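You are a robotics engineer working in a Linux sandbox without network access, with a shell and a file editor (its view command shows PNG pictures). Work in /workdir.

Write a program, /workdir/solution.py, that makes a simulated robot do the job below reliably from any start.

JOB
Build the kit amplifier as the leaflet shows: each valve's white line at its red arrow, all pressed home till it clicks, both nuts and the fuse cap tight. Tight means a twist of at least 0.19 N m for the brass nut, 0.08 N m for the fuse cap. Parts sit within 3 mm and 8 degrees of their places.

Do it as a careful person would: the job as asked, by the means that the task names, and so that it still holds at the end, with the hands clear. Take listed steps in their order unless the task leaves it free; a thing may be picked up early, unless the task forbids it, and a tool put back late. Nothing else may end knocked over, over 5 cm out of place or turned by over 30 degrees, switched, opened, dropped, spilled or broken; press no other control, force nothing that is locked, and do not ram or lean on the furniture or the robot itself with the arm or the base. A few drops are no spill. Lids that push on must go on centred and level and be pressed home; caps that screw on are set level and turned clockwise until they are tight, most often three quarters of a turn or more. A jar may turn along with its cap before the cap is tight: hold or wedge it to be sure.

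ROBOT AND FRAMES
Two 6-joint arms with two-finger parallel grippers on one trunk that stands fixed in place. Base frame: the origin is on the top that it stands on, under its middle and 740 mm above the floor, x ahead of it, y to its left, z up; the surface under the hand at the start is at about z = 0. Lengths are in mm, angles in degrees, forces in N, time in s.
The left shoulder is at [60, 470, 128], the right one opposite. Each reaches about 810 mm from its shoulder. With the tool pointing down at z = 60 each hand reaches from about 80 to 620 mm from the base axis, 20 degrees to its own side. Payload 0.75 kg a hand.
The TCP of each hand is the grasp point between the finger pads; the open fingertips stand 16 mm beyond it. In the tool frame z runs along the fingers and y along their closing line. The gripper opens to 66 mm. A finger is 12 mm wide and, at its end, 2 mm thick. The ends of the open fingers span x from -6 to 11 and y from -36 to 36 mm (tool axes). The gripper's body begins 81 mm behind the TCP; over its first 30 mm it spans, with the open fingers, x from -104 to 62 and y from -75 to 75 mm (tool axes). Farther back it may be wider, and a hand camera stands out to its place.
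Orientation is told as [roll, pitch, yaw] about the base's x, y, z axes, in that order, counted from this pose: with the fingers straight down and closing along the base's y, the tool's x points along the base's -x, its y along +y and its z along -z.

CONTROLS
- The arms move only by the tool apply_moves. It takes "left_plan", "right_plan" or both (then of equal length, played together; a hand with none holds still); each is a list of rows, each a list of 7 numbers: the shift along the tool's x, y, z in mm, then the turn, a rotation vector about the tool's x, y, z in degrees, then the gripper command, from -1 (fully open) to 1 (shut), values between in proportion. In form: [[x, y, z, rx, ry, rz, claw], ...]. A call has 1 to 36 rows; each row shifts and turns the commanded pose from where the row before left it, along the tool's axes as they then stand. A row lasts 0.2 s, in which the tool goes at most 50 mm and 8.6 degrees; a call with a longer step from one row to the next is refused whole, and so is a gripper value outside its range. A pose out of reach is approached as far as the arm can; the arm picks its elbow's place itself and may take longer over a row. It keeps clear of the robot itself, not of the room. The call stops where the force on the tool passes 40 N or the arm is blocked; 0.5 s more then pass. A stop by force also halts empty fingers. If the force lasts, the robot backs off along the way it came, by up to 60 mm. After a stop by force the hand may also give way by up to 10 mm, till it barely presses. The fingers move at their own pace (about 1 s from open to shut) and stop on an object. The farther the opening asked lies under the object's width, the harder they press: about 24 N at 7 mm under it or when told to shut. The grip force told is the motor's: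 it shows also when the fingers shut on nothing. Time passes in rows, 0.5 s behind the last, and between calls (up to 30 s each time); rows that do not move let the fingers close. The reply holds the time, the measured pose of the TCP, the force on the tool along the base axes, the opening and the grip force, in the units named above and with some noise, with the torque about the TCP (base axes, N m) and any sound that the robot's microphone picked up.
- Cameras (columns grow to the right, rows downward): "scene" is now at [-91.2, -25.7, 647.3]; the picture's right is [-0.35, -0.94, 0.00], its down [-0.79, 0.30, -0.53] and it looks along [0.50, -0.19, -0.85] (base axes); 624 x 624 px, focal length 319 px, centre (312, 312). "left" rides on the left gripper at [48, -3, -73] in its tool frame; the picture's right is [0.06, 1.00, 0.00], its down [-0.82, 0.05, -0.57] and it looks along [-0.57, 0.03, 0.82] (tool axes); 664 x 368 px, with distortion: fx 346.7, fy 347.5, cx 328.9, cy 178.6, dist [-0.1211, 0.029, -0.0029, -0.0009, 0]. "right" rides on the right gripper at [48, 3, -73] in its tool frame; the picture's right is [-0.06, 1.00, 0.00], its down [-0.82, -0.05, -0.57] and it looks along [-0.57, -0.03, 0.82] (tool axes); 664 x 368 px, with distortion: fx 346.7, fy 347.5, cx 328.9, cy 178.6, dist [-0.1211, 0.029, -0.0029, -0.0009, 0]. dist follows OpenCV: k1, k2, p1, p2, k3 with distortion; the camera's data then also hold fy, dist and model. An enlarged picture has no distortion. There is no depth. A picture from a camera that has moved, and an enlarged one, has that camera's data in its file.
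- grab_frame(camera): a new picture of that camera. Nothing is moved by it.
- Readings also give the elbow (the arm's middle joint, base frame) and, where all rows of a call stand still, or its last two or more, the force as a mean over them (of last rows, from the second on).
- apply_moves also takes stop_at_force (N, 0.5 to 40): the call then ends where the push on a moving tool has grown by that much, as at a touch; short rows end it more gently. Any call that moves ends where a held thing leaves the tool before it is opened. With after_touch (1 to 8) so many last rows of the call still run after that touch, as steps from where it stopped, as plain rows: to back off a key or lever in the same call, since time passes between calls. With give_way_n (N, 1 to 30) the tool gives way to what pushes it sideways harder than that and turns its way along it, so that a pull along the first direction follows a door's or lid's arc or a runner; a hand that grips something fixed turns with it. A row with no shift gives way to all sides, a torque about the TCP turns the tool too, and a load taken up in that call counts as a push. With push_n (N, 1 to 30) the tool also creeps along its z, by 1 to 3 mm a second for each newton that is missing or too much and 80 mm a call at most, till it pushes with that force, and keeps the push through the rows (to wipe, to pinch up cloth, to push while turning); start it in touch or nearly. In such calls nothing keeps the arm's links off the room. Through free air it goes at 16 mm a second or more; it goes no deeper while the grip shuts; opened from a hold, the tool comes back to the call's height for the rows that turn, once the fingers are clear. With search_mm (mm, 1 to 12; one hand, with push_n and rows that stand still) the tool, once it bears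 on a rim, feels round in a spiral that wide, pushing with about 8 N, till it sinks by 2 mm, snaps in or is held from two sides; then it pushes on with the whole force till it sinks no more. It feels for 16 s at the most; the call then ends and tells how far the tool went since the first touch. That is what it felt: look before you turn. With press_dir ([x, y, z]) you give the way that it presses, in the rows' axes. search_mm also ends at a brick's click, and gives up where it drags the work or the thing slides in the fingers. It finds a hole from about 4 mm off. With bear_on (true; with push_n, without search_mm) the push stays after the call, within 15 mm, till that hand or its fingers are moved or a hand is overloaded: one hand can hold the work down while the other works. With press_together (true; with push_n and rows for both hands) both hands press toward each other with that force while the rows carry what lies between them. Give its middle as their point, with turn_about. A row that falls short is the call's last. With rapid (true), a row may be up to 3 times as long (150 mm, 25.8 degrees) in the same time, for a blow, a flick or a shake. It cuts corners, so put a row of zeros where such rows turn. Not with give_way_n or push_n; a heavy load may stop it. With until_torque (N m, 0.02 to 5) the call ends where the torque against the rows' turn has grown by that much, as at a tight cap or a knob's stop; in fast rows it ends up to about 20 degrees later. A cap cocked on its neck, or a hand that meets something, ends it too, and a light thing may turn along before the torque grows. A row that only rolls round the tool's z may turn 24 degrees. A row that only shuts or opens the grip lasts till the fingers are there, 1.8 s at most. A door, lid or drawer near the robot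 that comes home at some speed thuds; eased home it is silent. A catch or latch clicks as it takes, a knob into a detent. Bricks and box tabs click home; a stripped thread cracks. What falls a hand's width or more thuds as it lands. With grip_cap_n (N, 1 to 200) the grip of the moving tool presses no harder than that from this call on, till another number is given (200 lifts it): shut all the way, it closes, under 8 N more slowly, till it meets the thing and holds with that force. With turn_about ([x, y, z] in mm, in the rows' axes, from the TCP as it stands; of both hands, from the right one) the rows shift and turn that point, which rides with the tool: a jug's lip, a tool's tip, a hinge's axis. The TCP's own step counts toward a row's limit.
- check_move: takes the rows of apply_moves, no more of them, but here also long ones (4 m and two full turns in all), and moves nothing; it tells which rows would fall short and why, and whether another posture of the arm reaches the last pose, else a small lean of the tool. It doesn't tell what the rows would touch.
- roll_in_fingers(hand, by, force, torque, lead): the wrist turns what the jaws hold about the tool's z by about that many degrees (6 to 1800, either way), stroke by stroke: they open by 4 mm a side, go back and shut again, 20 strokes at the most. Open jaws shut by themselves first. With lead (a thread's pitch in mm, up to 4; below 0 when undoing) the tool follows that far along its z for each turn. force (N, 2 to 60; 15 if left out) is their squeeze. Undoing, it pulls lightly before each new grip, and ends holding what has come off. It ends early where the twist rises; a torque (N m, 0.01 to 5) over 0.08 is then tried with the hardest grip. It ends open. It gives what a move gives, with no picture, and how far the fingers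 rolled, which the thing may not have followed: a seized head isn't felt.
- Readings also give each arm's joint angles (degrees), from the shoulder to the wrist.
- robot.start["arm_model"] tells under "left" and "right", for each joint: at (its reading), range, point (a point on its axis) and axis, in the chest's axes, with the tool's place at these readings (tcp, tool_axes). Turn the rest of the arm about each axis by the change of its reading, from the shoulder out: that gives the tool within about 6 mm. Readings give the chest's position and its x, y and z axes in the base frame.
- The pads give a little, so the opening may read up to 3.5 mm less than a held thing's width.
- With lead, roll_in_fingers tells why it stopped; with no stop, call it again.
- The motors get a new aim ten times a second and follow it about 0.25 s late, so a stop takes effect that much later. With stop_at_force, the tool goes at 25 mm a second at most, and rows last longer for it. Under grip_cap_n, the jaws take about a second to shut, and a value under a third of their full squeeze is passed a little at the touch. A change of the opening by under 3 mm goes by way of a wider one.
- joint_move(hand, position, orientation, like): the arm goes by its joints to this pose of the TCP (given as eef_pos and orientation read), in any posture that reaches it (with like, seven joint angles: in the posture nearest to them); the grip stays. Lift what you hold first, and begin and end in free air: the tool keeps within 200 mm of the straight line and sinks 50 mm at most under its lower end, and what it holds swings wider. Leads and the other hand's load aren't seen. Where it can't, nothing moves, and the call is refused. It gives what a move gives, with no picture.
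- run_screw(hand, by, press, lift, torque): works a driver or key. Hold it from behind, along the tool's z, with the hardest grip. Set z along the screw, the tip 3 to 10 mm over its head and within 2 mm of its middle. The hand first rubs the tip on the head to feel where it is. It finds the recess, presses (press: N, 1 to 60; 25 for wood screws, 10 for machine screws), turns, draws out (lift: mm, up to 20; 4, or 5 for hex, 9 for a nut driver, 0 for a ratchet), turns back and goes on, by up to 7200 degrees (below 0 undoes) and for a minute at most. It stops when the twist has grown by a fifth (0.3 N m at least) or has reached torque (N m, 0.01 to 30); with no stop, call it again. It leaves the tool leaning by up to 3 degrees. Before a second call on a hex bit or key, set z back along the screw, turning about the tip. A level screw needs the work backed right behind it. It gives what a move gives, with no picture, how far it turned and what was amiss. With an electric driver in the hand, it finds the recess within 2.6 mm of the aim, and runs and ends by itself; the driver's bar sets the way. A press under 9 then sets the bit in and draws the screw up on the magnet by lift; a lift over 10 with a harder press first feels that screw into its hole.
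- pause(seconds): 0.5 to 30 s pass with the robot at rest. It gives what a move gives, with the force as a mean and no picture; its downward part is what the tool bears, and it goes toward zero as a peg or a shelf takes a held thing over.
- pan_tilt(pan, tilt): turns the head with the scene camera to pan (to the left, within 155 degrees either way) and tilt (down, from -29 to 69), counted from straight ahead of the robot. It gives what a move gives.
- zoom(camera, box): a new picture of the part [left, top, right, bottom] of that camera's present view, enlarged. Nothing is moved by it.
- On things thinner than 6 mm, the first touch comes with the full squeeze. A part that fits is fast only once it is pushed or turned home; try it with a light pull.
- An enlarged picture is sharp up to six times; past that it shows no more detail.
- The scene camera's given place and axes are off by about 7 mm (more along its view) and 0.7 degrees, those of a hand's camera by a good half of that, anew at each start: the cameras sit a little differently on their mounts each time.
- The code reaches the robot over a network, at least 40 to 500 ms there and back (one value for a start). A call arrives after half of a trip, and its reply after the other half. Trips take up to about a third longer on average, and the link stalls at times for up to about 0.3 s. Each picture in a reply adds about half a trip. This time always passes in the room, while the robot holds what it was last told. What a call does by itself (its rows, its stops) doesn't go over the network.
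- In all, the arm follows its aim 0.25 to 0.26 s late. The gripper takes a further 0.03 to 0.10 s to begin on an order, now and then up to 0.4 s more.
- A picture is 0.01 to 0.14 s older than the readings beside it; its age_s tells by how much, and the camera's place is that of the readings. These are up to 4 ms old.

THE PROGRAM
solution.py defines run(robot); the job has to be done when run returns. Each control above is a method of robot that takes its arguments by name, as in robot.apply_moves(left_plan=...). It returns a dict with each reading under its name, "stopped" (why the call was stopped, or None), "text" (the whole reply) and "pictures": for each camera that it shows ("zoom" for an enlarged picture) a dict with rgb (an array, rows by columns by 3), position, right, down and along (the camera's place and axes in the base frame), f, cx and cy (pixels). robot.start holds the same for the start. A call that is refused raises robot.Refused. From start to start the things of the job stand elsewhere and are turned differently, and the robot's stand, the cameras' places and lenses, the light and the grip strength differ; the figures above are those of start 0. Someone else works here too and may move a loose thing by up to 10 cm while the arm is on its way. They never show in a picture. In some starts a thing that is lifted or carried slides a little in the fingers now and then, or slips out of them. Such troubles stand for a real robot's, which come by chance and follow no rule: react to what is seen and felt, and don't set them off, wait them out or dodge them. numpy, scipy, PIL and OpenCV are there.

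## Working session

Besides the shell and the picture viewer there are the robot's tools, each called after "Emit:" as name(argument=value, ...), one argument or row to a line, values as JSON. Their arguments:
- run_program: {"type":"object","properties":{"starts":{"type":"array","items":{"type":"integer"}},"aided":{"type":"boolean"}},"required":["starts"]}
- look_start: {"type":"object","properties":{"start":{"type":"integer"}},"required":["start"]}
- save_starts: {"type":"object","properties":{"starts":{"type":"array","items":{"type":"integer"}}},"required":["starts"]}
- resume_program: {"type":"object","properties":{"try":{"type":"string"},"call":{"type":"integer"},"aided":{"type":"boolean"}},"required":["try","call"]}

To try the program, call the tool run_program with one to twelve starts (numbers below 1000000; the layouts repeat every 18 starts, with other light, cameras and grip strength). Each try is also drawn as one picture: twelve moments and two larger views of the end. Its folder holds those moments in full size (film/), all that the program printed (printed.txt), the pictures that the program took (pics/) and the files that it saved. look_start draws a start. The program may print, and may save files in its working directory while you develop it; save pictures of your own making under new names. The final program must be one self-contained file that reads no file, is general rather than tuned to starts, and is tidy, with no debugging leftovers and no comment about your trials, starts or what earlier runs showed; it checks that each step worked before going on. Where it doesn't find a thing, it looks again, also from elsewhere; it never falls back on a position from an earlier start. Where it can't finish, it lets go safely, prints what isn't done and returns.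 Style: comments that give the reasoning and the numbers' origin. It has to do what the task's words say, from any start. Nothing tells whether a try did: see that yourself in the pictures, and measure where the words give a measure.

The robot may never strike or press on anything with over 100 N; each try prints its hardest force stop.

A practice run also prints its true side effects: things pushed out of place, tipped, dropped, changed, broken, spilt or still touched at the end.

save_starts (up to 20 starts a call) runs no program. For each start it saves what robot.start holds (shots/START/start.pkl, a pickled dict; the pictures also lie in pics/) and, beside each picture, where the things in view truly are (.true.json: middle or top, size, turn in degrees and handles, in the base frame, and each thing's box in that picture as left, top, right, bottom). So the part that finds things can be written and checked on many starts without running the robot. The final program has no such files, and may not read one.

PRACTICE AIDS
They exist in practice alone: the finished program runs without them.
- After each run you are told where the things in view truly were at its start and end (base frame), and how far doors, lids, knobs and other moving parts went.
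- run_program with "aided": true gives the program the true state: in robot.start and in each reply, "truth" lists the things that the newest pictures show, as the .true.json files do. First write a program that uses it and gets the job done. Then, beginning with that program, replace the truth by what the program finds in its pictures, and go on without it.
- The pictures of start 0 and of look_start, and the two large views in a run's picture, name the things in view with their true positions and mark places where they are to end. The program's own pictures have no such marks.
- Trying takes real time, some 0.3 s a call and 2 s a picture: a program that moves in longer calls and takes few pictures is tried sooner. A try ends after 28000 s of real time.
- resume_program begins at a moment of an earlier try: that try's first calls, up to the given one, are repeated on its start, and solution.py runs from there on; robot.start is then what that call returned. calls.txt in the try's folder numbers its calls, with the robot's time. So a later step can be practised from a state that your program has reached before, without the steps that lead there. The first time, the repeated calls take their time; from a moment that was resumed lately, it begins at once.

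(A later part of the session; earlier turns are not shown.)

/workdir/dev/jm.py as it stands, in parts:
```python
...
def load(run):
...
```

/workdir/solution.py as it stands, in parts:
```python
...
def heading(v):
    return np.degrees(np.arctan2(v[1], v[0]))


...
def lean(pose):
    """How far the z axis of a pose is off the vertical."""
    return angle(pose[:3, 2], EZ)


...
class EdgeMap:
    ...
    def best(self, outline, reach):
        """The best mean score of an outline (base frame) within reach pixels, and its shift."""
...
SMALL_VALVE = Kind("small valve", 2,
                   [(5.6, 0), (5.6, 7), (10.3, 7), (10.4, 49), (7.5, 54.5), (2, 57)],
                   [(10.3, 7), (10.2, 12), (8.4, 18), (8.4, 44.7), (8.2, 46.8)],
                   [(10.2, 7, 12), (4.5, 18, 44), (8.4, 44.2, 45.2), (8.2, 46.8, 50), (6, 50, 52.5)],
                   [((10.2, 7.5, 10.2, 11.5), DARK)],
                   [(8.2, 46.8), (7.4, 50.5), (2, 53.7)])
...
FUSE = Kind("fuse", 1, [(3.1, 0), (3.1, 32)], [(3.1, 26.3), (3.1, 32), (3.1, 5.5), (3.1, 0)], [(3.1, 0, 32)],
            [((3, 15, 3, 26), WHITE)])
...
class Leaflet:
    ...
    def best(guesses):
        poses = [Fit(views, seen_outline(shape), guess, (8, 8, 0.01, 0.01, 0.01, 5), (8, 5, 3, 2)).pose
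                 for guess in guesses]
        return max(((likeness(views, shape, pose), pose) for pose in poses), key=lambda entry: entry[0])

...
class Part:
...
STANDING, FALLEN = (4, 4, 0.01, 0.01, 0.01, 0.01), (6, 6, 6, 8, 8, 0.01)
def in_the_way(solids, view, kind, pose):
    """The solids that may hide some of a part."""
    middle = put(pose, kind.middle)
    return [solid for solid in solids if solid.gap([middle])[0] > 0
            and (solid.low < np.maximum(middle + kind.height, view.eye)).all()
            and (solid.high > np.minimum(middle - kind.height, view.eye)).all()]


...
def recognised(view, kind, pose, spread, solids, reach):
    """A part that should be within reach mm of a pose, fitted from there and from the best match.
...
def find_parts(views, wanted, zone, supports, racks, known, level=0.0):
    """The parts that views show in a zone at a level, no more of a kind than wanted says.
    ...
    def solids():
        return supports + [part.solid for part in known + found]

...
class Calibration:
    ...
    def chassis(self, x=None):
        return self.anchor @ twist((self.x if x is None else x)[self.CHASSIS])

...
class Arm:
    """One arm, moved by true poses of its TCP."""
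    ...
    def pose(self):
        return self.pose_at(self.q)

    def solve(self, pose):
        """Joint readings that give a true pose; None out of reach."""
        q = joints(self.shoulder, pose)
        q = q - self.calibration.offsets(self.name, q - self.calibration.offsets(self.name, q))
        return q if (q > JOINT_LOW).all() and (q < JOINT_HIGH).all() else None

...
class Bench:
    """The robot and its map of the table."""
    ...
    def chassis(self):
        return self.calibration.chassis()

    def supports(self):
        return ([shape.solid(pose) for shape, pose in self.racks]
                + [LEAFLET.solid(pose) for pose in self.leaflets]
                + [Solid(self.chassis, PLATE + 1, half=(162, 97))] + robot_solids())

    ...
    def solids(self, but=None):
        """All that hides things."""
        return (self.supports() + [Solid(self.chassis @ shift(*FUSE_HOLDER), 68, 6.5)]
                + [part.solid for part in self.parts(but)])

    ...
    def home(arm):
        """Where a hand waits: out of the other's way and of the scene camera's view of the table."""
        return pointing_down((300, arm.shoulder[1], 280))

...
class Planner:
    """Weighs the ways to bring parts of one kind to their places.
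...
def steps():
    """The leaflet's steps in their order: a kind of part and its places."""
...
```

View /workdir/tmp/v.png

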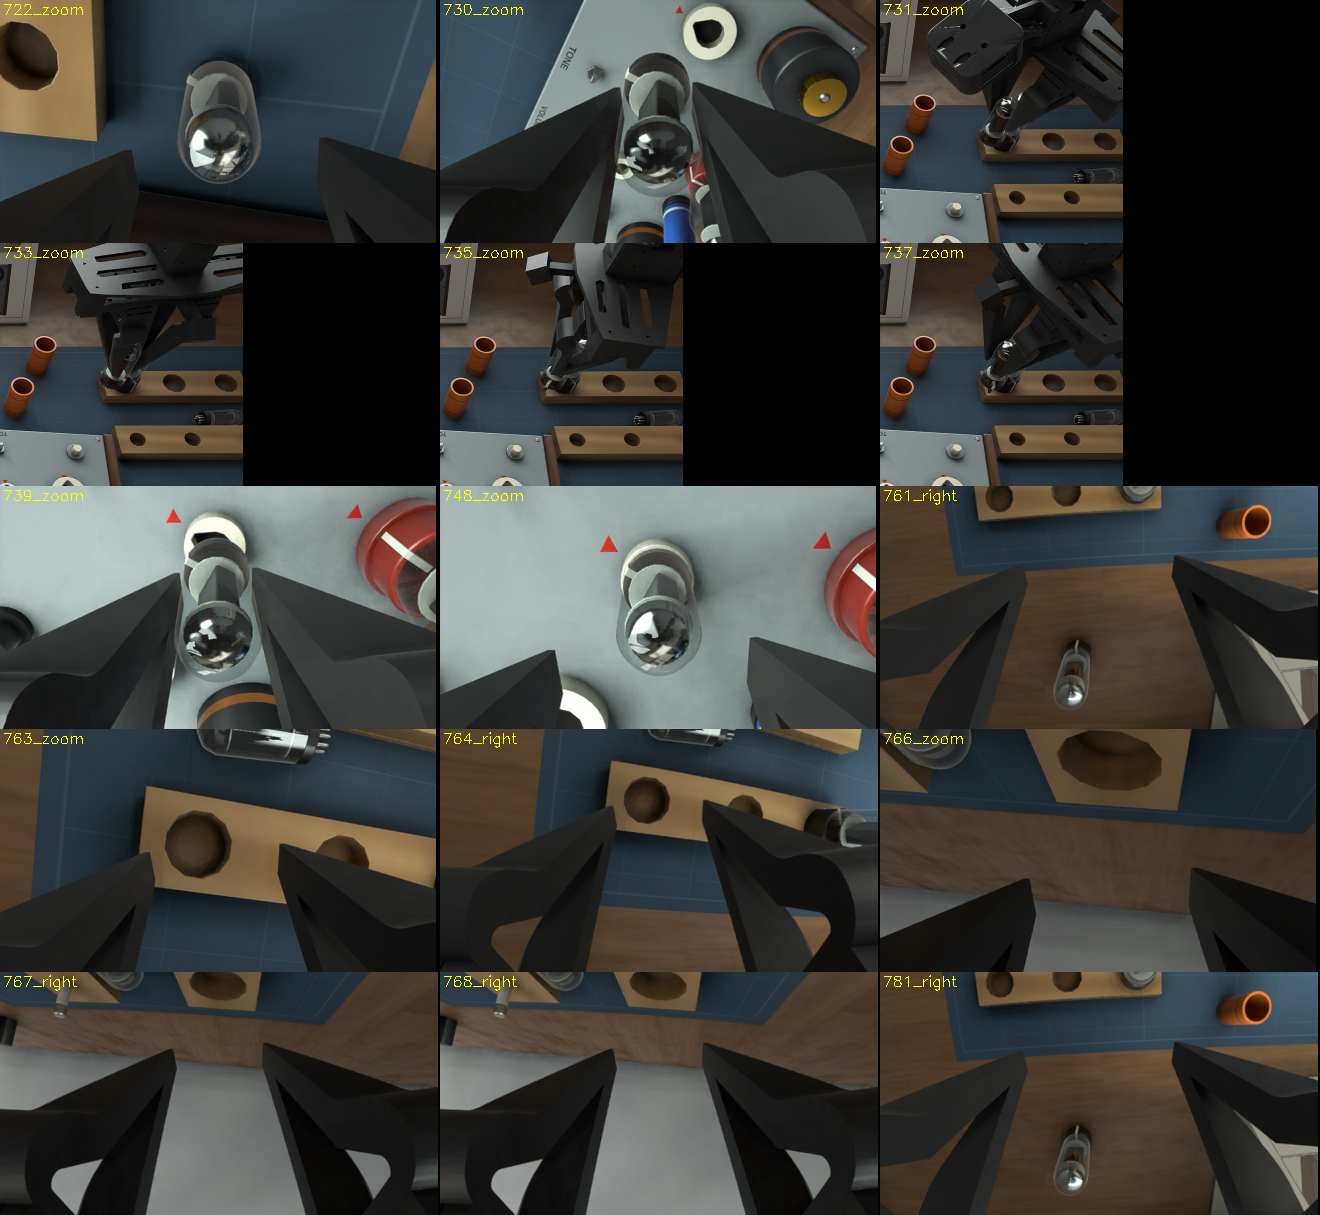

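```bash
cd /workdir && cat src/70_plan.py | sed -n 1,304p
```

```text
# ---------------------------------------------------------------------------------------------
# Choosing hands, grasps and ways. Costs are rough measures of risk: 1 is worth avoiding.
# ---------------------------------------------------------------------------------------------

# Where the pads meet a part: the height on its axis, and how far beyond the TCP that lies. The
# second grip is for where the first has no room. The rectifier rolls on its bulge, so it is
# taken by its straight top.
GRIPS = {TRANSFORMER: [(21, 6), (23, 11)], NUT: [(9, 11), (10, 12.5)],
         CAPACITOR: [(41, 5), (38, 11)], RECTIFIER: [(88, 11), (63, 11)],
         SMALL_VALVE: [(38, 6), (36, 11)], SHIELD: [(38, 6), (36, 11)],
         POWER_VALVE: [(57, 5), (57, 11)], FUSE: [(24, 12), (19, 20.7)],
         FUSE_CAP: [(22, 10), (24, 12)], JEWEL: [(7.5, 12), (8, 13.5)], KNOB: [(11, 10), (12, 12)]}
KEYED = (*BASES, KNOB)
# Setting a part down on the way and taking it up again; laying it out in the open before that.
DETOUR, LAYING_OUT = 3.0, 17.0


def girth(kind, grasp):
    """The part's width between the pads, whose ends lie about 10 mm beyond the TCP."""
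    height = grasp[..., 2, 3] + 10 * grasp[..., 2, 2]
    return 2 * np.interp(height[..., None] + (-5, 0, 5), *kind.profile.T[::-1]).max(-1)


def shallow(kind, tilt):
    """How far beyond the TCP a lying part's axis is if the fingertips' lower corner, 7 mm from
    their middle, keeps 1.2 mm over the table; 13.5 mm at least."""
    tilt = np.radians(abs(tilt))
    return max(16.5 + (1.2 + 7 * abs(np.cos(tilt)) - kind.radius) / np.sin(tilt), 13.5)


def standoff(kind, grasp):
    """How far back along the tool the fingertips are well clear of a part (35 mm at least)."""
    depths = (grasp[..., :3, 2] @ kind.points.T).min(-1) - (grasp[..., :3, 2] * grasp[..., :3, 3]).sum(-1)
    return np.maximum(26.5 - depths, 35)


def backed(tools, distances):
    tools = np.array(tools)
    tools[..., :3, 3] -= np.asarray(distances)[..., None] * tools[..., :3, 2]
    return tools


def lift_off(arm, tool):
    """Where a hand goes with a part just gripped: up, and outward if it is beside the arm's base."""
    outward = (tool[:3, 3] - arm.shoulder) * (1, 1, 0)
    return shift(*12 * unit(outward) * (length(outward) < 165)) @ lifted(tool, 25)


def cheapest(costs):
    return np.unravel_index(costs.argmin(), costs.shape)


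class Place:
    """Where a part belongs: its pose on the chassis, and the heights above that pose at which
    its foot meets a rim on the way down."""

    def __init__(self, kind, at, foot, rims):
        self.kind, self.seat, self.rims = kind, shift(*at, foot), [rim - foot for rim in rims]


class Planner:
    """Weighs the ways to bring parts of one kind to their places.

    A table holds a cost for each grasp: a row for each grip and tilt, a column for each azimuth
    about the part's axis. A grasp is the tool's pose in the part's frame.
    """

    def __init__(self, bench, kind):
        self.bench, self.kind, self.tables, self.free_spots = bench, kind, {}, None
        rows = [(*grip, tilt, 0, (0.4 + 1.6 * (kind is RECTIFIER)) * k) for k, grip in enumerate(GRIPS[kind])
                for tilt in (0, 12, -12, 25, -25, 45, -45, 60, -60)]
        self.usual = len(rows)
        # A fallen part, or one close by an arm's base, may leave room only for the very
        # fingertips, at one of its ends or with the edge of the pads. One that stands on its head
        # is taken at a slant, to be laid flat.
        rows += [(share * kind.height, shallow(kind, tilt), sign * tilt, 0, 1 + 4 * abs(share - 0.55))
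                 for share in (0.25, 0.42, 0.6, 0.85) for sign in (1, -1)
                 for tilt in (45, 60, 75, 90, 135)[:4 + (kind in FLAT_TOPPED)]]
        rows += [(height, 12, tilt, aside, 2.5) for height in (GRIPS[kind][1][0], 0.45 * kind.height)
                 for tilt in (12, -12, 25, -25) for aside in (-3.5, 3.5)]
        self.all_grasps = SPINS @ np.array([shift(z=height) @ turn(1, tilt) @ TOOL_DOWN @ shift(aside, 0, -depth)
                                            for height, depth, tilt, aside, _ in rows])[:, None]
        self.grasps, self.awkward = self.all_grasps[:self.usual], np.array(rows)[:, 4:]
        # Held level, a part swings about pads that are far from its middle.
        self.overhang = abs(np.array(rows)[:, :1] - kind.height / 2) / 20

    def table(self, arm, pose, grasps, rise, but=None, fine=False):
        """The cost of each grasp of a part at a pose, and the opening to come and go with.

        The part must be able to rise by so much. Fine work wants a steady, upright hand.
        """
        key = arm.name, pose.tobytes(), grasps.tobytes()
        if key not in self.tables:
            tools, strain = pose @ grasps, self.bench.strain
            leaning = np.degrees(np.arccos(np.clip(-tools[..., 2, 2], -1, 1)))
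            costs = (strain(arm, tools) * (1 if fine else 0.5) + (leaning / (15 if fine else 40)) ** 2
                     + 0.3 * strain(arm, lifted(tools, rise))
                     + 0.1 * strain(arm, backed(tools, standoff(self.kind, grasps))))
            costs[leaning > 75] = np.inf
            openings, girths = np.zeros(costs.shape), girth(self.kind, grasps).round()
            for width in np.unique(girths[np.isfinite(costs)]):
                these = np.isfinite(costs) & (girths == width)
                extra, openings[these] = self.room(tools[these], width, but, not fine)
                costs[these] += extra
            costs += self.bench.whim * self.bench.chance.random(costs.shape)
            gaps = arm.base_gaps(tools, girths + 9)
            openings = np.where(gaps < 20, np.minimum(openings, girths + 9), openings)
            self.spare_base(arm, tools, standoff(self.kind, grasps), gaps, openings, costs)
            self.tables[key] = costs, openings
        return self.tables[key]

    @staticmethod
    def spare_base(arm, tools, standoffs, gaps, openings, costs):
        """Adds to the costs what the robot's guard round the arm's base forbids. Grasps that come
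        near that are put to check_move, till the four best are known."""
        def permitted(k):
            # check_move goes by the opening that the fingers have now.
            if not arm.load and abs(arm.width - openings[k]) > 1:
                arm.jaws(openings[k])
            before = backed(tools[k], standoffs[k])
            return arm.permits(lifted(before, 60), lifted(before, 30), before, tools[k], lift_off(arm, tools[k]))

        costs += np.where(gaps < -9, np.inf, (np.maximum(15 - gaps, 0) / 8) ** 2)
        for barred in arm.barred:
            costs += 8 * ((length(tools[..., :3, 3] - barred[:3, 3]) < 15)
                          & (length(tools[..., :3, 0] - barred[:3, 0]) < 0.45))
        known = 0
        for k in np.argsort(costs, None)[:np.isfinite(costs).sum() * (gaps.min() < 13)]:
            k = np.unravel_index(k, costs.shape)
            if gaps[k] > 13 or known < 4 and permitted(k):
                known += 1
            else:
                costs[k] = np.inf

    def room(self, tools, width, but, on_table):
        """What the things round a hand cost, and how wide its fingers can open."""
        solids = self.bench.obstacles(but)
        gaps = clearances(solids, tools, BODY_POINTS)
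        costs, openings = np.full(len(tools), np.inf), np.zeros(len(tools))
        for margin, needed, cost in ((9, 4, 0), (5, 3, 1), (3, 1.5, 3), (2, -1, 10)):
            left = np.flatnonzero(np.isinf(costs) & (gaps > 3))
            if len(left):
                opening = min(width + 2 * margin, OPENING)
                # Below the fingertips 1 mm is enough: hence the lift.
                fits = left[clearances(solids, lifted(tools[left], needed - 1),
                                       finger_points(opening)) > needed]
                costs[fits], openings[fits] = cost, opening
        if on_table:
            tips = np.array([(x, side * (width / 2 + out), 13, 1)
                             for x in (-5, 5) for side in (-1, 1) for out in (6, 13)])
            tips = (tips @ tools.transpose(0, 2, 1))[..., :3]
            costs += 8 * (self.bench.cluttered(tips) * (tips[..., 2] < 18)).mean(1)
        return costs + (np.maximum(15 - gaps, 0) / 8) ** 2, openings

    def at_place(self, arm, place, grasps, but):
        """The table for mounting a part."""
        pose = self.bench.chassis @ place.seat
        costs, openings = self.table(arm, pose, grasps, place.rims[0] + 10, but, fine=True)
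        # The hand's camera looks along the tool's -x, and should have the chassis before it.
        inward = unit(self.bench.chassis[:2, 3] - pose[:2, 3])
        return costs + 0.3 * (1 + (pose @ grasps)[..., :2, 0] @ inward), openings

    def stroke(self, arm, part):
        """For screwing a part down: (cost, first grasp, degrees free to turn clockwise, opening)."""
        costs, openings = self.table(arm, part.pose, self.grasps, 10, part, fine=True)
        free = (costs < costs.min(1)[:, None] + 3.5) & (self.bench.strain(arm, part.pose @ self.grasps) < 8)
        steps = np.cumprod([np.roll(free, k, 1) for k in range(29)], 0).sum(0) - 1
        costs = costs.min(1)[:, None] + self.awkward[:self.usual] + 25 / np.maximum(steps, 0.1)
        row, column = cheapest(costs)
        passed = (column - np.arange(max(steps[row, column], 0) + 1)) % len(AZIMUTHS)
        return costs[row, column], self.grasps[row, column], 10 * steps[row, column], openings[row, passed].min()

    def prod(self, arm, part):
        """For pressing on a part's top with the fingertips: (cost, tool pose in its frame)."""
        grasps = SPINS @ np.array([shift(z=self.kind.height) @ turn(1, tilt) @ TOOL_DOWN @ shift(z=-16)
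                                   for tilt in (0, 12, -12, 25, -25)])[:, None]
        tools = part.pose @ grasps
        costs = (self.table(arm, part.pose, grasps, 18, part, fine=True)[0]
                 + length(tools - arm.pose)[..., :3].sum(-1) / 300 + 0.2 * (1 - tools[..., :3, 0] @ arm.pose[:3, 0]))
        return costs.min(), grasps[cheapest(costs)]

    def spots(self, radius):
        """Bare places of a radius on the table, and what each costs."""
        bench = self.bench
        spots = table_spots(bench.mosaic, (0, 560, -560, 480), 30)
        gaps = np.min([solid.gap(spots + 5 * EZ) for solid in bench.obstacles()], 0) - radius
        keep = (gaps > 14) & bench.in_sight(bench.mosaic, spots + 25 * EZ)
        keep &= np.all([length((spots - arm.shoulder)[:, :2]) > 210 for arm in bench.arms], 0)
        spots, gaps = spots[keep], gaps[keep]
        around = spots[:, None] + np.vstack([arc(0, 0, 3, r, 12)[:, :3]
                                             for r in (5, radius, radius + 12)])
        return spots, (20 * bench.cluttered(around).mean(1) + (np.maximum(40 - gaps, 0) / 20) ** 2
                       + bench.whim * bench.chance.random(len(spots)))

    def likely_spots(self, radius, target, *uses):
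        """The few spots most worth weighing in full, judged by reach alone; a use is an arm and
        its grasps."""
        if self.free_spots is None or self.free_spots[0] != radius:
            self.free_spots = radius, *self.spots(radius)
        _, spots, own = self.free_spots
        places = np.array([shift(*spot) for spot in spots]).reshape(-1, 1, 1, 4, 4)
        costs, chosen = own + length(spots - target) / 500, []
        for arm, grasps in uses:
            tools = places @ grasps[:, ::3]
            costs = costs + (0.6 * self.bench.strain(arm, lifted(tools, 20))
                             + 3 * (1 + tools[..., 2, 2])).min((1, 2))
        for k in np.argsort(costs)[:np.isfinite(costs).sum()]:
            if len(chosen) < 3 and all(length(spots[k] - spots[j]) > 50 for j in chosen):
                chosen.append(k)
        return [(shift(*spots[k]), own[k]) for k in chosen]

    def laid_out(self, arm):
        """Yields (cost, pose) for laying the held part flat where a better grasp is free."""
        kind, grasp = self.kind, inverse(arm.hold)
        flat = turn(1, 90) @ shift(*-kind.middle) @ min(SPINS, key=lambda spin: (spin @ grasp)[0, 3])
        # A part that is thinner than the fingertips is let go just above the table.
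        tips = put(flat @ grasp, finger_points(2 * kind.radius))[:, 2].min()
        flat = SPINS[::3] @ lifted(flat, max(kind.radius, 1.3 - tips))
        for spot, cost in self.likely_spots(kind.height / 2 + 8, arm.pose[:3, 3], (arm, self.grasps[:5])):
            for pose in spot @ flat:
                down = self.table(arm, pose, grasp[None, None], 15, arm.load)[0].min()
                # Only a grasp that leans well toward the part's top can stand it up.
                up = self.table(arm, pose, self.grasps[14:], 25, arm.load)[0].min()
                yield cost + down + min(up, 30), pose

    def ways(self, part, place, arm, direct):
        """Yields (cost, grasp, opening to take it with, pose to set it down in or None) for an arm.

        If the arm already holds the part, its grasp is given. A part that is round, or whose
        line is yet unknown, can be mounted at any azimuth; else only at the one it was taken at.
        """
        def mounting(costs):
            if self.kind not in KEYED:
                return np.broadcast_to(costs.min(1)[:, None], costs.shape)
            if part.marked:
                return costs
            luck = np.minimum(costs, costs.min() + DETOUR + 1).mean(1)
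            return np.broadcast_to(luck[:, None], costs.shape)

        if arm.load is part:
            grasps = (SPINS @ inverse(arm.hold))[None]
            taking, openings = np.where(AZIMUTHS == 0, 0, np.inf)[None], np.zeros((1, 36))
        else:
            at_ease = part.upright and length((part.centre - arm.shoulder)[:2]) > 150
            grasps = self.grasps if at_ease else self.all_grasps
            taking, openings = self.table(arm, part.pose, grasps, 25, part)
            taking = taking + (self.awkward + self.overhang * (not part.upright))[:len(grasps)]
        if np.isinf(taking).all():
            return
        usable = taking.min(1) < taking.min() + 12
        grasps, taking, openings = grasps[usable], taking[usable], openings[usable]
        if direct:
            costs = taking + mounting(self.at_place(arm, place, grasps, arm.load)[0])
            best = cheapest(costs)
            yield costs[best], grasps[best], openings[best], None
            if costs[best] < taking.min() + DETOUR + 1:
                return
        target = put(self.bench.chassis, place.seat[:3, 3])
        for taker in self.bench.arms:
            later = self.at_place(taker, place, self.grasps, arm.load)[0] + self.awkward[:self.usual]
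            if np.isinf(later).all():
                continue
            # By the time it is taken up again its line is known.
            if not (self.kind in KEYED and part.marked):
                later = np.broadcast_to(later.min(1)[:, None], later.shape)
            for spot, cost in self.likely_spots(self.kind.radius, target, (arm, grasps), (taker, self.grasps[:5])):
                down = self.table(arm, spot, grasps, 15, arm.load)[0]
                up = self.table(taker, spot, self.grasps, 25, arm.load)[0]
                for k, spin in enumerate(SPINS):
                    first = taking + np.roll(down, -k, 1)
                    second = min((np.roll(up, -k, 1) + later).min(), 40)
                    best = cheapest(first)
                    yield DETOUR + cost + first[best] + second, grasps[best], openings[best], spot @ spin

    def best(self, part, place, arms, direct=True):
        """The cheapest way: (cost, arm, grasp, opening, pose to set the part down in or None)."""
        ways = [(way[0], arm, *way[1:]) for arm in arms for way in self.ways(part, place, arm, direct)]
        least = min([way[0] for way in ways], default=np.inf)
        for arm in arms if least > LAYING_OUT and not part.upright else ():
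            if arm.load is part:
                ways += [(LAYING_OUT + cost, arm, None, None, pose) for cost, pose in self.laid_out(arm)]
            elif part.laid_out < 2:
                costs, openings = self.table(arm, part.pose, self.all_grasps, 25, part)
                best = cheapest(costs + self.awkward)
                ways.append((LAYING_OUT + costs[best], arm, self.all_grasps[best], openings[best], None))
        return min(ways, key=lambda way: way[0], default=(np.inf,))

    def choose(self, parts, places):
        """The part and place to do next, with an eye to the pair that is left, and the way."""
        def vacant(place, part):
            needed = put(self.bench.chassis @ place.seat, self.kind.points)
            return all(other.solid.gap(needed).min() > 3 for other in parts if other is not part)

        ways = {(part, place): self.best(part, place, self.bench.arms) if vacant(place, part) else (np.inf,)
                for part in parts for place in places}

        def in_all(pair):
            rest = [way[0] for other, way in ways.items() if not set(other) & set(pair)]
            return ways[pair][0] + 0.9 * min(min(rest, default=0), 30)

        pair = min(ways, key=in_all)
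        return *pair, ways[pair]
```

```bash
cd /workdir && cat tmp/st.py | head -40; echo ------; cat tmp/p1.py | head -40; echo -----; sed -n '/^class Part/,/^def regripped/p' src/38_finding.py
```

```text
"""bench from a stateN.pkl"""
import sys; sys.path[:0]=['/workdir/dev','/workdir/tmp']
from p1 import *
from pv import load,pview,render
def from_state(run,n):
    st=pickle.load(open('/workdir/runs/%s/state%d.pkl'%(run,n),'rb')); lay=int(run.split('start')[1])%18
    b=mkbench(18+lay); b.calibration.x=st['x']; b.calibration.anchor=st['anchor']; b.wall=st['wall']; b.racks=[(RACKS[i],p) for i,p in st['racks']]; b.leaflets=st['leaflets']
    b.loose,b.mounted,allp=[],[],[]
    for k,pose,m,marked in st['parts']:
        p=Part(KINDS[k],pose); p.marked=marked; allp.append(p)
        if m: p.seat=inverse(b.chassis)@pose; b.mounted.append(p)
        else: b.loose.append(p)
    for a,(q,w,hold,i) in zip(b.arms,st['arms']): a.q,a.width,a.hold,a.load=q,w,hold,None if i is None else allp[i]
    return b
------
import sys; sys.path[:0]=['dev','tmp']
from data import *
np.set_printoptions(precision=0)
F=pickle.load(open('tmp/furn.pkl','rb'))
class R: start=pickle.load(open('shots/0/start.pkl','rb'))
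Arm.permits=lambda a,*p: True; Arm.jaws=lambda a,w: None
def mkbench(n):
    S,v,ov=views_of(n); b=Bench(R); b.calibration.free_chassis(S['chassis']); b.mosaic=v; b.overview=ov; b.racks=list(zip(RACKS,F[n]['R'])); b.leaflets=F[n]['L']
    b.loose=[Part(KINDS[k_],p,s) for k_,p,s in pickle.load(open('tmp/parts%d.pkl'%n,'rb'))]
    if n==29: [p for p in b.loose if p.kind is FUSE_CAP][0].pose=shift(135,-575)
    b.wall=min([table_end(ov)+4]+[p.centre[1]-75 for p in b.loose]); b.adopt=lambda *a: []; L=list(b.loose); b.map_parts(); b.loose=L
    for a in b.arms: a.q=a.solve(b.home(a)); a.width=66
    return b
def goto(b,a,T):
    pts=[BODY_POINTS,finger_points(a.width)]+([put(a.hold,a.load.kind.points)] if a.load else [])
    try: a.q=route(a,T,b.obstacles(a.load),np.vstack(pts),b.wall)[-1]
    except Trouble as e: a.q=a.solve(T) if a.solve(T) is not None else a.q; return '!'+str(e)
    return ''
tl=lambda T: round(angle(T[:3,2],-EZ))
if __name__=='__main__':
  rng=np.random.default_rng(0)
  for n in map(int,sys.argv[1:]):
    b=mkbench(n); t0=time.time(); out=[]; relays=0
    for kind,places in [(s.kind,s.places) for s in steps()]:
        while places:
            pl=Planner(b,kind); parts=[p for p in b.loose if p.kind is kind]
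            part,place,way=pl.choose(parts,places); places.remove(place); txt=''; tot=way[0]
            for hop in range(5):
                if np.isinf(way[0]): txt+=' STUCK'; break
                _,a,G,op,_=way; T=part.pose@G
                for o in b.arms:
                    if o is not a and length(o.pose[:3,3]-b.home(o)[:3,3])>60: txt+=goto(b,o,b.home(o))
                a.width=op; txt+=goto(b,a,backed(T,standoff(kind,G)))+' %s^%d/%d'%(a.name[0],tl(T),(op-girth(kind,G))/2)
                if kind in KEYED and not part.marked: y=turn(2,rng.uniform(0,360)); part.pose=part.pose@y; G=inverse(y)@G; part.marked=True
                a.load,a.hold,a.width=part,inverse(G),girth(kind,G); a.q=a.reach(lifted(T,25)); pl=Planner(b,kind); way=pl.best(part,place,[a])
                if np.isinf(way[0]): txt+=' STUCK2'; a.load=None; break
                spot=way[4]
                if spot is None:
                    c=pl.at_place(a,place,(SPINS@G)[None],part)[0][0]; k=0 if kind in KEYED else c.argmin(); T=b.chassis@place.seat@SPINS[k]@G
                    txt+=goto(b,a,lifted(T,place.rims[0]+10))+' in %d c%.1f'%(tl(T),c[k]); a.load=None; a.q=a.reach(backed(T,standoff(kind,G))); break
-----
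class Part:
    """A part, where it is, and whether its line or pointer is known to follow that pose."""

    def __init__(self, kind, pose, score=0.0):
        self.kind, self.pose, self.score = kind, pose, score
        self.marked = self.strained = self.clicked = False
        self.place = self.seat = None
        # The degrees by which it has been screwed down, and the twists felt on the way.
        self.turned, self.twists = 0.0, [0.0, 0.0]
        # How often it has been laid flat to get at it, and taken out again to sit straighter.
        self.laid_out = self.reseats = 0

    @property
    def centre(self):
        return put(self.pose, self.kind.middle)

    @property
    def solid(self):
        return self.kind.solid(self.pose)

    @property
    def upright(self):
        return lean(self.pose) < 12

    @property
    def propped(self):
        return 12 < abs(lean(self.pose) - 90) < 78

    @property
    def doubtful(self):
        """Other things look like a small squat part, but from afar they score under 0.65."""
        return self.kind.height <= 30 and self.upright and self.score < 0.65

    @property
    def tightness(self):
        """The twist that was felt twice: a single reading may be far off."""
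        return sorted(self.twists)[-2]

    def overlaps(self, other):
        return any(b.solid.gap(put(a.pose, a.kind.points * (0.5, 0.5, 1)))[12:-12].min() < -1
                   for a, b in ((self, other), (other, self)))


# How far a rough match may be off, along and about the part's own axes.
STANDING, FALLEN = (4, 4, 0.01, 0.01, 0.01, 0.01), (6, 6, 6, 8, 8, 0.01)


def in_the_way(solids, view, kind, pose):
    """The solids that may hide some of a part."""
    middle = put(pose, kind.middle)
    return [solid for solid in solids if solid.gap([middle])[0] > 0
            and (solid.low < np.maximum(middle + kind.height, view.eye)).all()
            and (solid.high > np.minimum(middle - kind.height, view.eye)).all()]


def sighting(views, kind, pose, spread, solids):
    """A part fitted to the views from a rough pose, and scored."""
    hiding = in_the_way(solids, views[0], kind, pose)
    reaches = max(views[0].scale(pose[:3, 3]) / 1.7, 1) * np.array([4, 3, 2, 2])
    pose = Fit(views, seen_outline(kind, hiding), pose, spread, reaches).pose
    return Part(kind, pose, likeness(views, kind, pose, hiding))


def recognised(view, kind, pose, spread, solids, reach):
    """A part that should be within reach mm of a pose, fitted from there and from the best match.
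    A rack's hole can match better than the part does: so if the fit is poor, a wide reach is
    searched once more, a ninth at a time."""
    def matched(x, y, reach):
        middle = put(shift(x, y) @ pose, kind.middle)
        offset = edges.best(moved(shift(x, y) @ pose, outline), reach * scale)[1]
        return shift(*view.on_level(view.project(middle) + offset, middle[2]) - middle + (x, y, 0)) @ pose

    def best(guesses):
        return max((sighting([view], kind, guess, spread, solids) for guess in guesses),
                   key=lambda part: part.score)

    scale = view.scale(put(pose, kind.middle))
    outline = seen_outline(kind, in_the_way(solids, view, kind, pose))(view, pose)
    if not len(outline):
        return best([pose])
    edges = EdgeMap(view, 0.8 * scale)
    part = best([pose, matched(0, 0, reach)])
    if part.score < 0.45 and reach > 10:
        asides = np.array([-2, 0, 2]) * reach / 3
        part = max(part, best(matched(x, y, reach / 3) for x in asides for y in asides),
                   key=lambda part: part.score)
    return part


def regripped(view, kind, pose, pads, slides, spread, solids):
```

```bash
cd /workdir && sed -n '/^def shaken/,/^def find_furniture/p' src/38_finding.py | head -110; ls runs/037_start209/pics/*scene.png
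```

```text
def shaken(views, part, solids):
    """The best fit round about a fallen part's: its many like edges can hold a fit awry."""
    kind = part.kind
    for _ in range(2):
        about = part.pose @ shift(*kind.middle)
        shakes = np.vstack([np.diag([0, 0, 4, 6, 8, 0])[2:5] * sign for sign in (-1, 1)])
        part = max([part] + [sighting(views, kind, about @ twist(x) @ shift(*-kind.middle), FALLEN,
                                      solids) for x in shakes], key=lambda part: part.score)
    return part


def stands_out(view, pose):
    """Whether a lying fuse's white body is lighter than what is on both sides of it, as the long
    edges of the racks are not."""
    aside = unit(np.cross(pose[:3, 2], view.eye - pose[:3, 3]))
    body = put(pose, np.outer(range(9, 24, 2), EZ))
    tones = [np.median(view.sample(view.project(body + k * aside)).min(-1)) for k in (-6.5, 0, 6.5)]
    return tones[1] > max(tones[::2]) + 15


def find_parts(views, wanted, zone, supports, racks, known, level=0.0):
    """The parts that views show in a zone at a level, no more of a kind than wanted says.

    supports are the solids of the furniture, racks the racks with their poses, and known the
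    parts that are accounted for. What stands clearly is taken first; the kinds that are still
    missing then are sought in every attitude, among the edges that nothing explains.
    """
    def standing(kind):
        poses = matches(edges, kind, [shift(z=level)], zone, spacing, 0.12)
        holes = [pose @ shift(0, y, z) for rack, pose in racks
                 for y, _, z, kinds in rack.holes if kind in kinds]
        parts = [sighting(views, kind, pose, STANDING, solids())
                 for pose in distinct(poses, kind, 10, 3)]
        return [part for part in parts if clearances(supports, [part.pose], kind.points) > -6] + [
            sighting(views, kind, pose, STANDING, solids()) for pose in holes
            if zone[0] < pose[0, 3] < zone[1] and zone[2] < pose[1, 3] < zone[3]]

    def fallen(kind):
        poses = matches(edges, kind, [lifted(pose, level) for pose in tipped(kind)], zone,
                        2 * spacing, 0.05)
        poses = sorted(poses, key=lambda pose: kind is FUSE and not stands_out(view, pose))
        parts = [sighting(views, kind, pose, FALLEN, solids()) for pose in distinct(poses, kind, 50, 6, 8)]
        for part in sorted(parts, key=lambda part: -part.score + doubt(part))[:5]:
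            part = shaken(views, part, solids())
            if len(views) == 1:
                part.pose = rested(kind, part.pose, view.eye, supports)
            if clearances(supports, [part.pose], kind.points) > -4:
                yield part

    def doubt(part):
        """Squat parts seldom fall over, and their few edges fit in many places: the small ones'
        in any hole of a rack or socket, so these have to lie flat and on nothing else."""
        if part.kind is FUSE:
            return 0.1 if stands_out(view, part.pose) else 0.42
        if part.kind.height > 30:
            return 0.25 * (part.kind.height < 50)
        return 0.3 + 0.2 * (part.propped or abs(put(part.pose, part.kind.points)[:, 2].min() - level) > 4)

    def merit(part):
        """A part that neither stands nor lies needs something to lean on. Any small ring looks like
        a standing fuse, which is likely only in a rack's hole (4 mm up), and any black knob looks
        much like the fuse cap."""
        kind, unpropped = part.kind, False
        if part.propped:
            middle = put(part.pose, kind.points[abs(kind.points[:, 2] / kind.height - 0.6) < 0.3])
            unpropped = min(solid.gap(middle).min() for solid in solids()) > 4
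        if part.upright:
            return part.score - 0.15 * (kind is FUSE and part.pose[2, 3] < level + 2) - 0.09 * (kind is FUSE_CAP)
        return part.score - doubt(part) - 0.15 * unpropped

    def take(parts, least):
        for part in sorted(parts, key=merit, reverse=True):
            kind = part.kind
            if (merit(part) > least and kind in missing()
                    and not any(part.overlaps(other) for other in known + found)):
                # Edges that a part just taken explains or hides no longer count for this one.
                hiding = in_the_way(solids(), view, kind, part.pose)
                part.score = min(part.score, likeness(views, kind, part.pose, hiding) + 0.1)
                if merit(part) > least:
                    found.append(part)

    def missing():
        return [kind for kind in wanted if sum(part.kind is kind for part in found) < wanted[kind]]

    def solids():
        return supports + [part.solid for part in known + found]

    view, found = views[0], []
    ground = view.on_level(view.centre, level)
    scale, spacing = view.scale(ground), min(length(ground - view.eye) / 14, 45)
    view = view.without([solid for solid in supports if solid.high[2] > level + 20])
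    edges = EdgeMap(view, 1.1 * scale)
    take([part for kind in missing() for part in standing(kind)], 0.6)
    if missing():
        edges = EdgeMap(view.without([part.solid for part in known + found]), 1.5 * scale)
        take([part for kind in missing() for part in standing(kind)], 0.52)
        take([part for kind in missing() for part in (*standing(kind), *fallen(kind))], 0.42)
    return found


# A valve's white line runs up its base: the base's radius, and the heights between which to look.
BASES = {RECTIFIER: (16.2, 13, 26), POWER_VALVE: (16.2, 13, 26), SMALL_VALVE: (10.5, 8, 11.3)}
DEGREES = np.arange(360)


def ridges(view, rings, width):
    """For each degree round some rings, how much lighter it is than both its sides."""
    tone = np.median(view.sample(view.project(rings)).min(-1), 0)
    tone = np.mean([np.roll(tone, k) for k in range(-int(width / 4), int(width / 4) + 1)], 0)
    sides = np.roll(tone, int(width)), np.roll(tone, -int(width))
runs/037_start209/pics/000_scene.png
runs/037_start209/pics/007_scene.png
runs/037_start209/pics/037_scene.png
runs/037_start209/pics/502_scene.png
runs/037_start209/pics/599_scene.png
runs/037_start209/pics/628_scene.png
runs/037_start209/pics/750_scene.png
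runs/037_start209/pics/770_scene.png
runs/037_start209/pics/790_scene.png
runs/037_start209/pics/805_scene.png
runs/037_start209/pics/822_scene.png
runs/037_start209/pics/839_scene.png
runs/037_start209/pics/856_scene.png
runs/037_start209/pics/873_scene.png
runs/037_start209/pics/890_scene.png
runs/037_start209/pics/905_scene.png
runs/037_start209/pics/920_scene.png
```

```bash
cd /workdir && cat > tmp/rp.py <<'EOF'
"""bench from the pictures of a clean run"""
import sys,glob,json,pickle,time; sys.path[:0]=['/workdir']
from solution import *
np.set_printoptions(precision=1,suppress=True,linewidth=200)
def pic(run,n):
    p=glob.glob('/workdir/runs/%s/pics/%03d_*.png'%(run,n))[0]; d=json.load(open(p[:-3]+'json')); d['rgb']=cv2.imread(p)[...,::-1].copy(); return d
class Fake:
    start=pickle.load(open('/workdir/shots/0/start.pkl','rb'))
    class Refused(Exception): pass
    def __init__(s,run): s.run=run
    def grab_frame(s,camera): s.n+=1; return {'pictures':{camera:pic(s.run,s.n-1)}}
    def zoom(s,camera,box): s.n+=1; return {'pictures':{'zoom':pic(s.run,s.n-1)}}
Arm.permits=lambda a,*p: True; Arm.jaws=lambda a,w: None
def bench(run):
    b=Bench(Fake(run))
    for a in b.arms: a.q=a.solve(b.home(a)); a.width=66
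    return b
def survey(b,n): b.robot.n=n; b.survey()
def say(p): return '%s %s lean %.0f az %.0f score %.2f'%(p.kind.name,p.centre,lean(p.pose),heading(p.pose[:,2]),p.score)
if __name__=='__main__':
    b=bench('037_start209'); survey(b,37); print('chassis',b.chassis[:3,3],[p[:3,3] for _,p in b.racks])
    for p in b.loose:
        if p.kind is SMALL_VALVE: print(say(p))
    v=[p for p in b.loose if p.kind is SMALL_VALVE and not p.upright][0]
    for pl in steps()[4].places: print(Planner(b,SMALL_VALVE).best(v,pl,b.arms)[0])
    for n in (502,599,628,750):
        b.robot.n=n; mp=b.map_parts; b.map_parts=lambda:None; b.survey(); b.map_parts=mp
        h=in_the_way(b.solids(v),b.mosaic,v.kind,v.pose)
        print(n,'still',say(recognised(b.mosaic,v.kind,v.pose,STANDING,h,2)))
        for q in find_parts([b.mosaic],{SMALL_VALVE:1},(300,400,-500,-400),b.supports(),b.racks,[p for p in b.loose if p.kind is FUSE]): print('    anew',say(q),[Planner(b,SMALL_VALVE).best(q,pl,b.arms)[0] for pl in steps()[4].places[:1]] if not b.loose.remove(v) else '', b.loose.append(v))
EOF
time python3 tmp/rp.py; python3 - <<'EOF'
import cv2,numpy as np
rows=[]
for n in (37,502,599,628,750):
    t=[cv2.imread('/workdir/runs/037_start209/pics/%03d_zoom.png'%(n+2+k)) for k in range(8)]
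    m=np.vstack([np.hstack(t[:4]),np.hstack(t[4:])]); h,w=m.shape[:2]
    c=m[int(.42*h):int(.72*h),int(.66*w):int(.92*w)]; c=cv2.resize(c,(440,int(440*c.shape[0]/c.shape[1]))); cv2.putText(c,str(n),(2,14),0,.5,(0,255,255),1); rows.append(c)
rows.append(0*c)
cv2.imwrite('/workdir/tmp/v.png',np.vstack([np.hstack(rows[:3]),np.hstack(rows[3:])]))
EOF
```

```text
chassis [ 211.6 -122.5    0. ] [array([ 395.3, -402.3,   -0. ]), array([ 310.1, -401.9,   -0. ]), array([306.7, 138.2,  -0. ])]
small valve [ 253.2 -329.6   28.5] lean 0 az 80 score 0.66
small valve [ 349.3 -444.2   10.2] lean 91 az -70 score 0.68
17.096305721124526
17.119523600842456
502 still small valve [ 349.4 -444.2   10.4] lean 91 az -70 score 0.67
    anew small valve [ 349.8 -444.4   10.2] lean 90 az -72 score 0.64 [np.float64(17.031918973076625)] None
599 still small valve [ 349.2 -444.3   10.5] lean 91 az -70 score 0.30
    anew small valve [ 344.3 -446.4   10.3] lean 91 az -85 score 0.64 [np.float64(19.521457893819754)] None
628 still small valve [ 349.2 -444.2   10.4] lean 91 az -70 score 0.31
    anew small valve [ 344.2 -446.3   10.4] lean 91 az -85 score 0.64 [np.float64(19.516023690364975)] None
750 still small valve [ 349.2 -444.2   10.4] lean 91 az -70 score 0.31
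    anew small valve [ 344.6 -446.8   10. ] lean 90 az -85 score 0.63 [np.float64(17.78377683498397)] None
real	0m27.254s
user	0m39.454s
sys	0m0.484s
```

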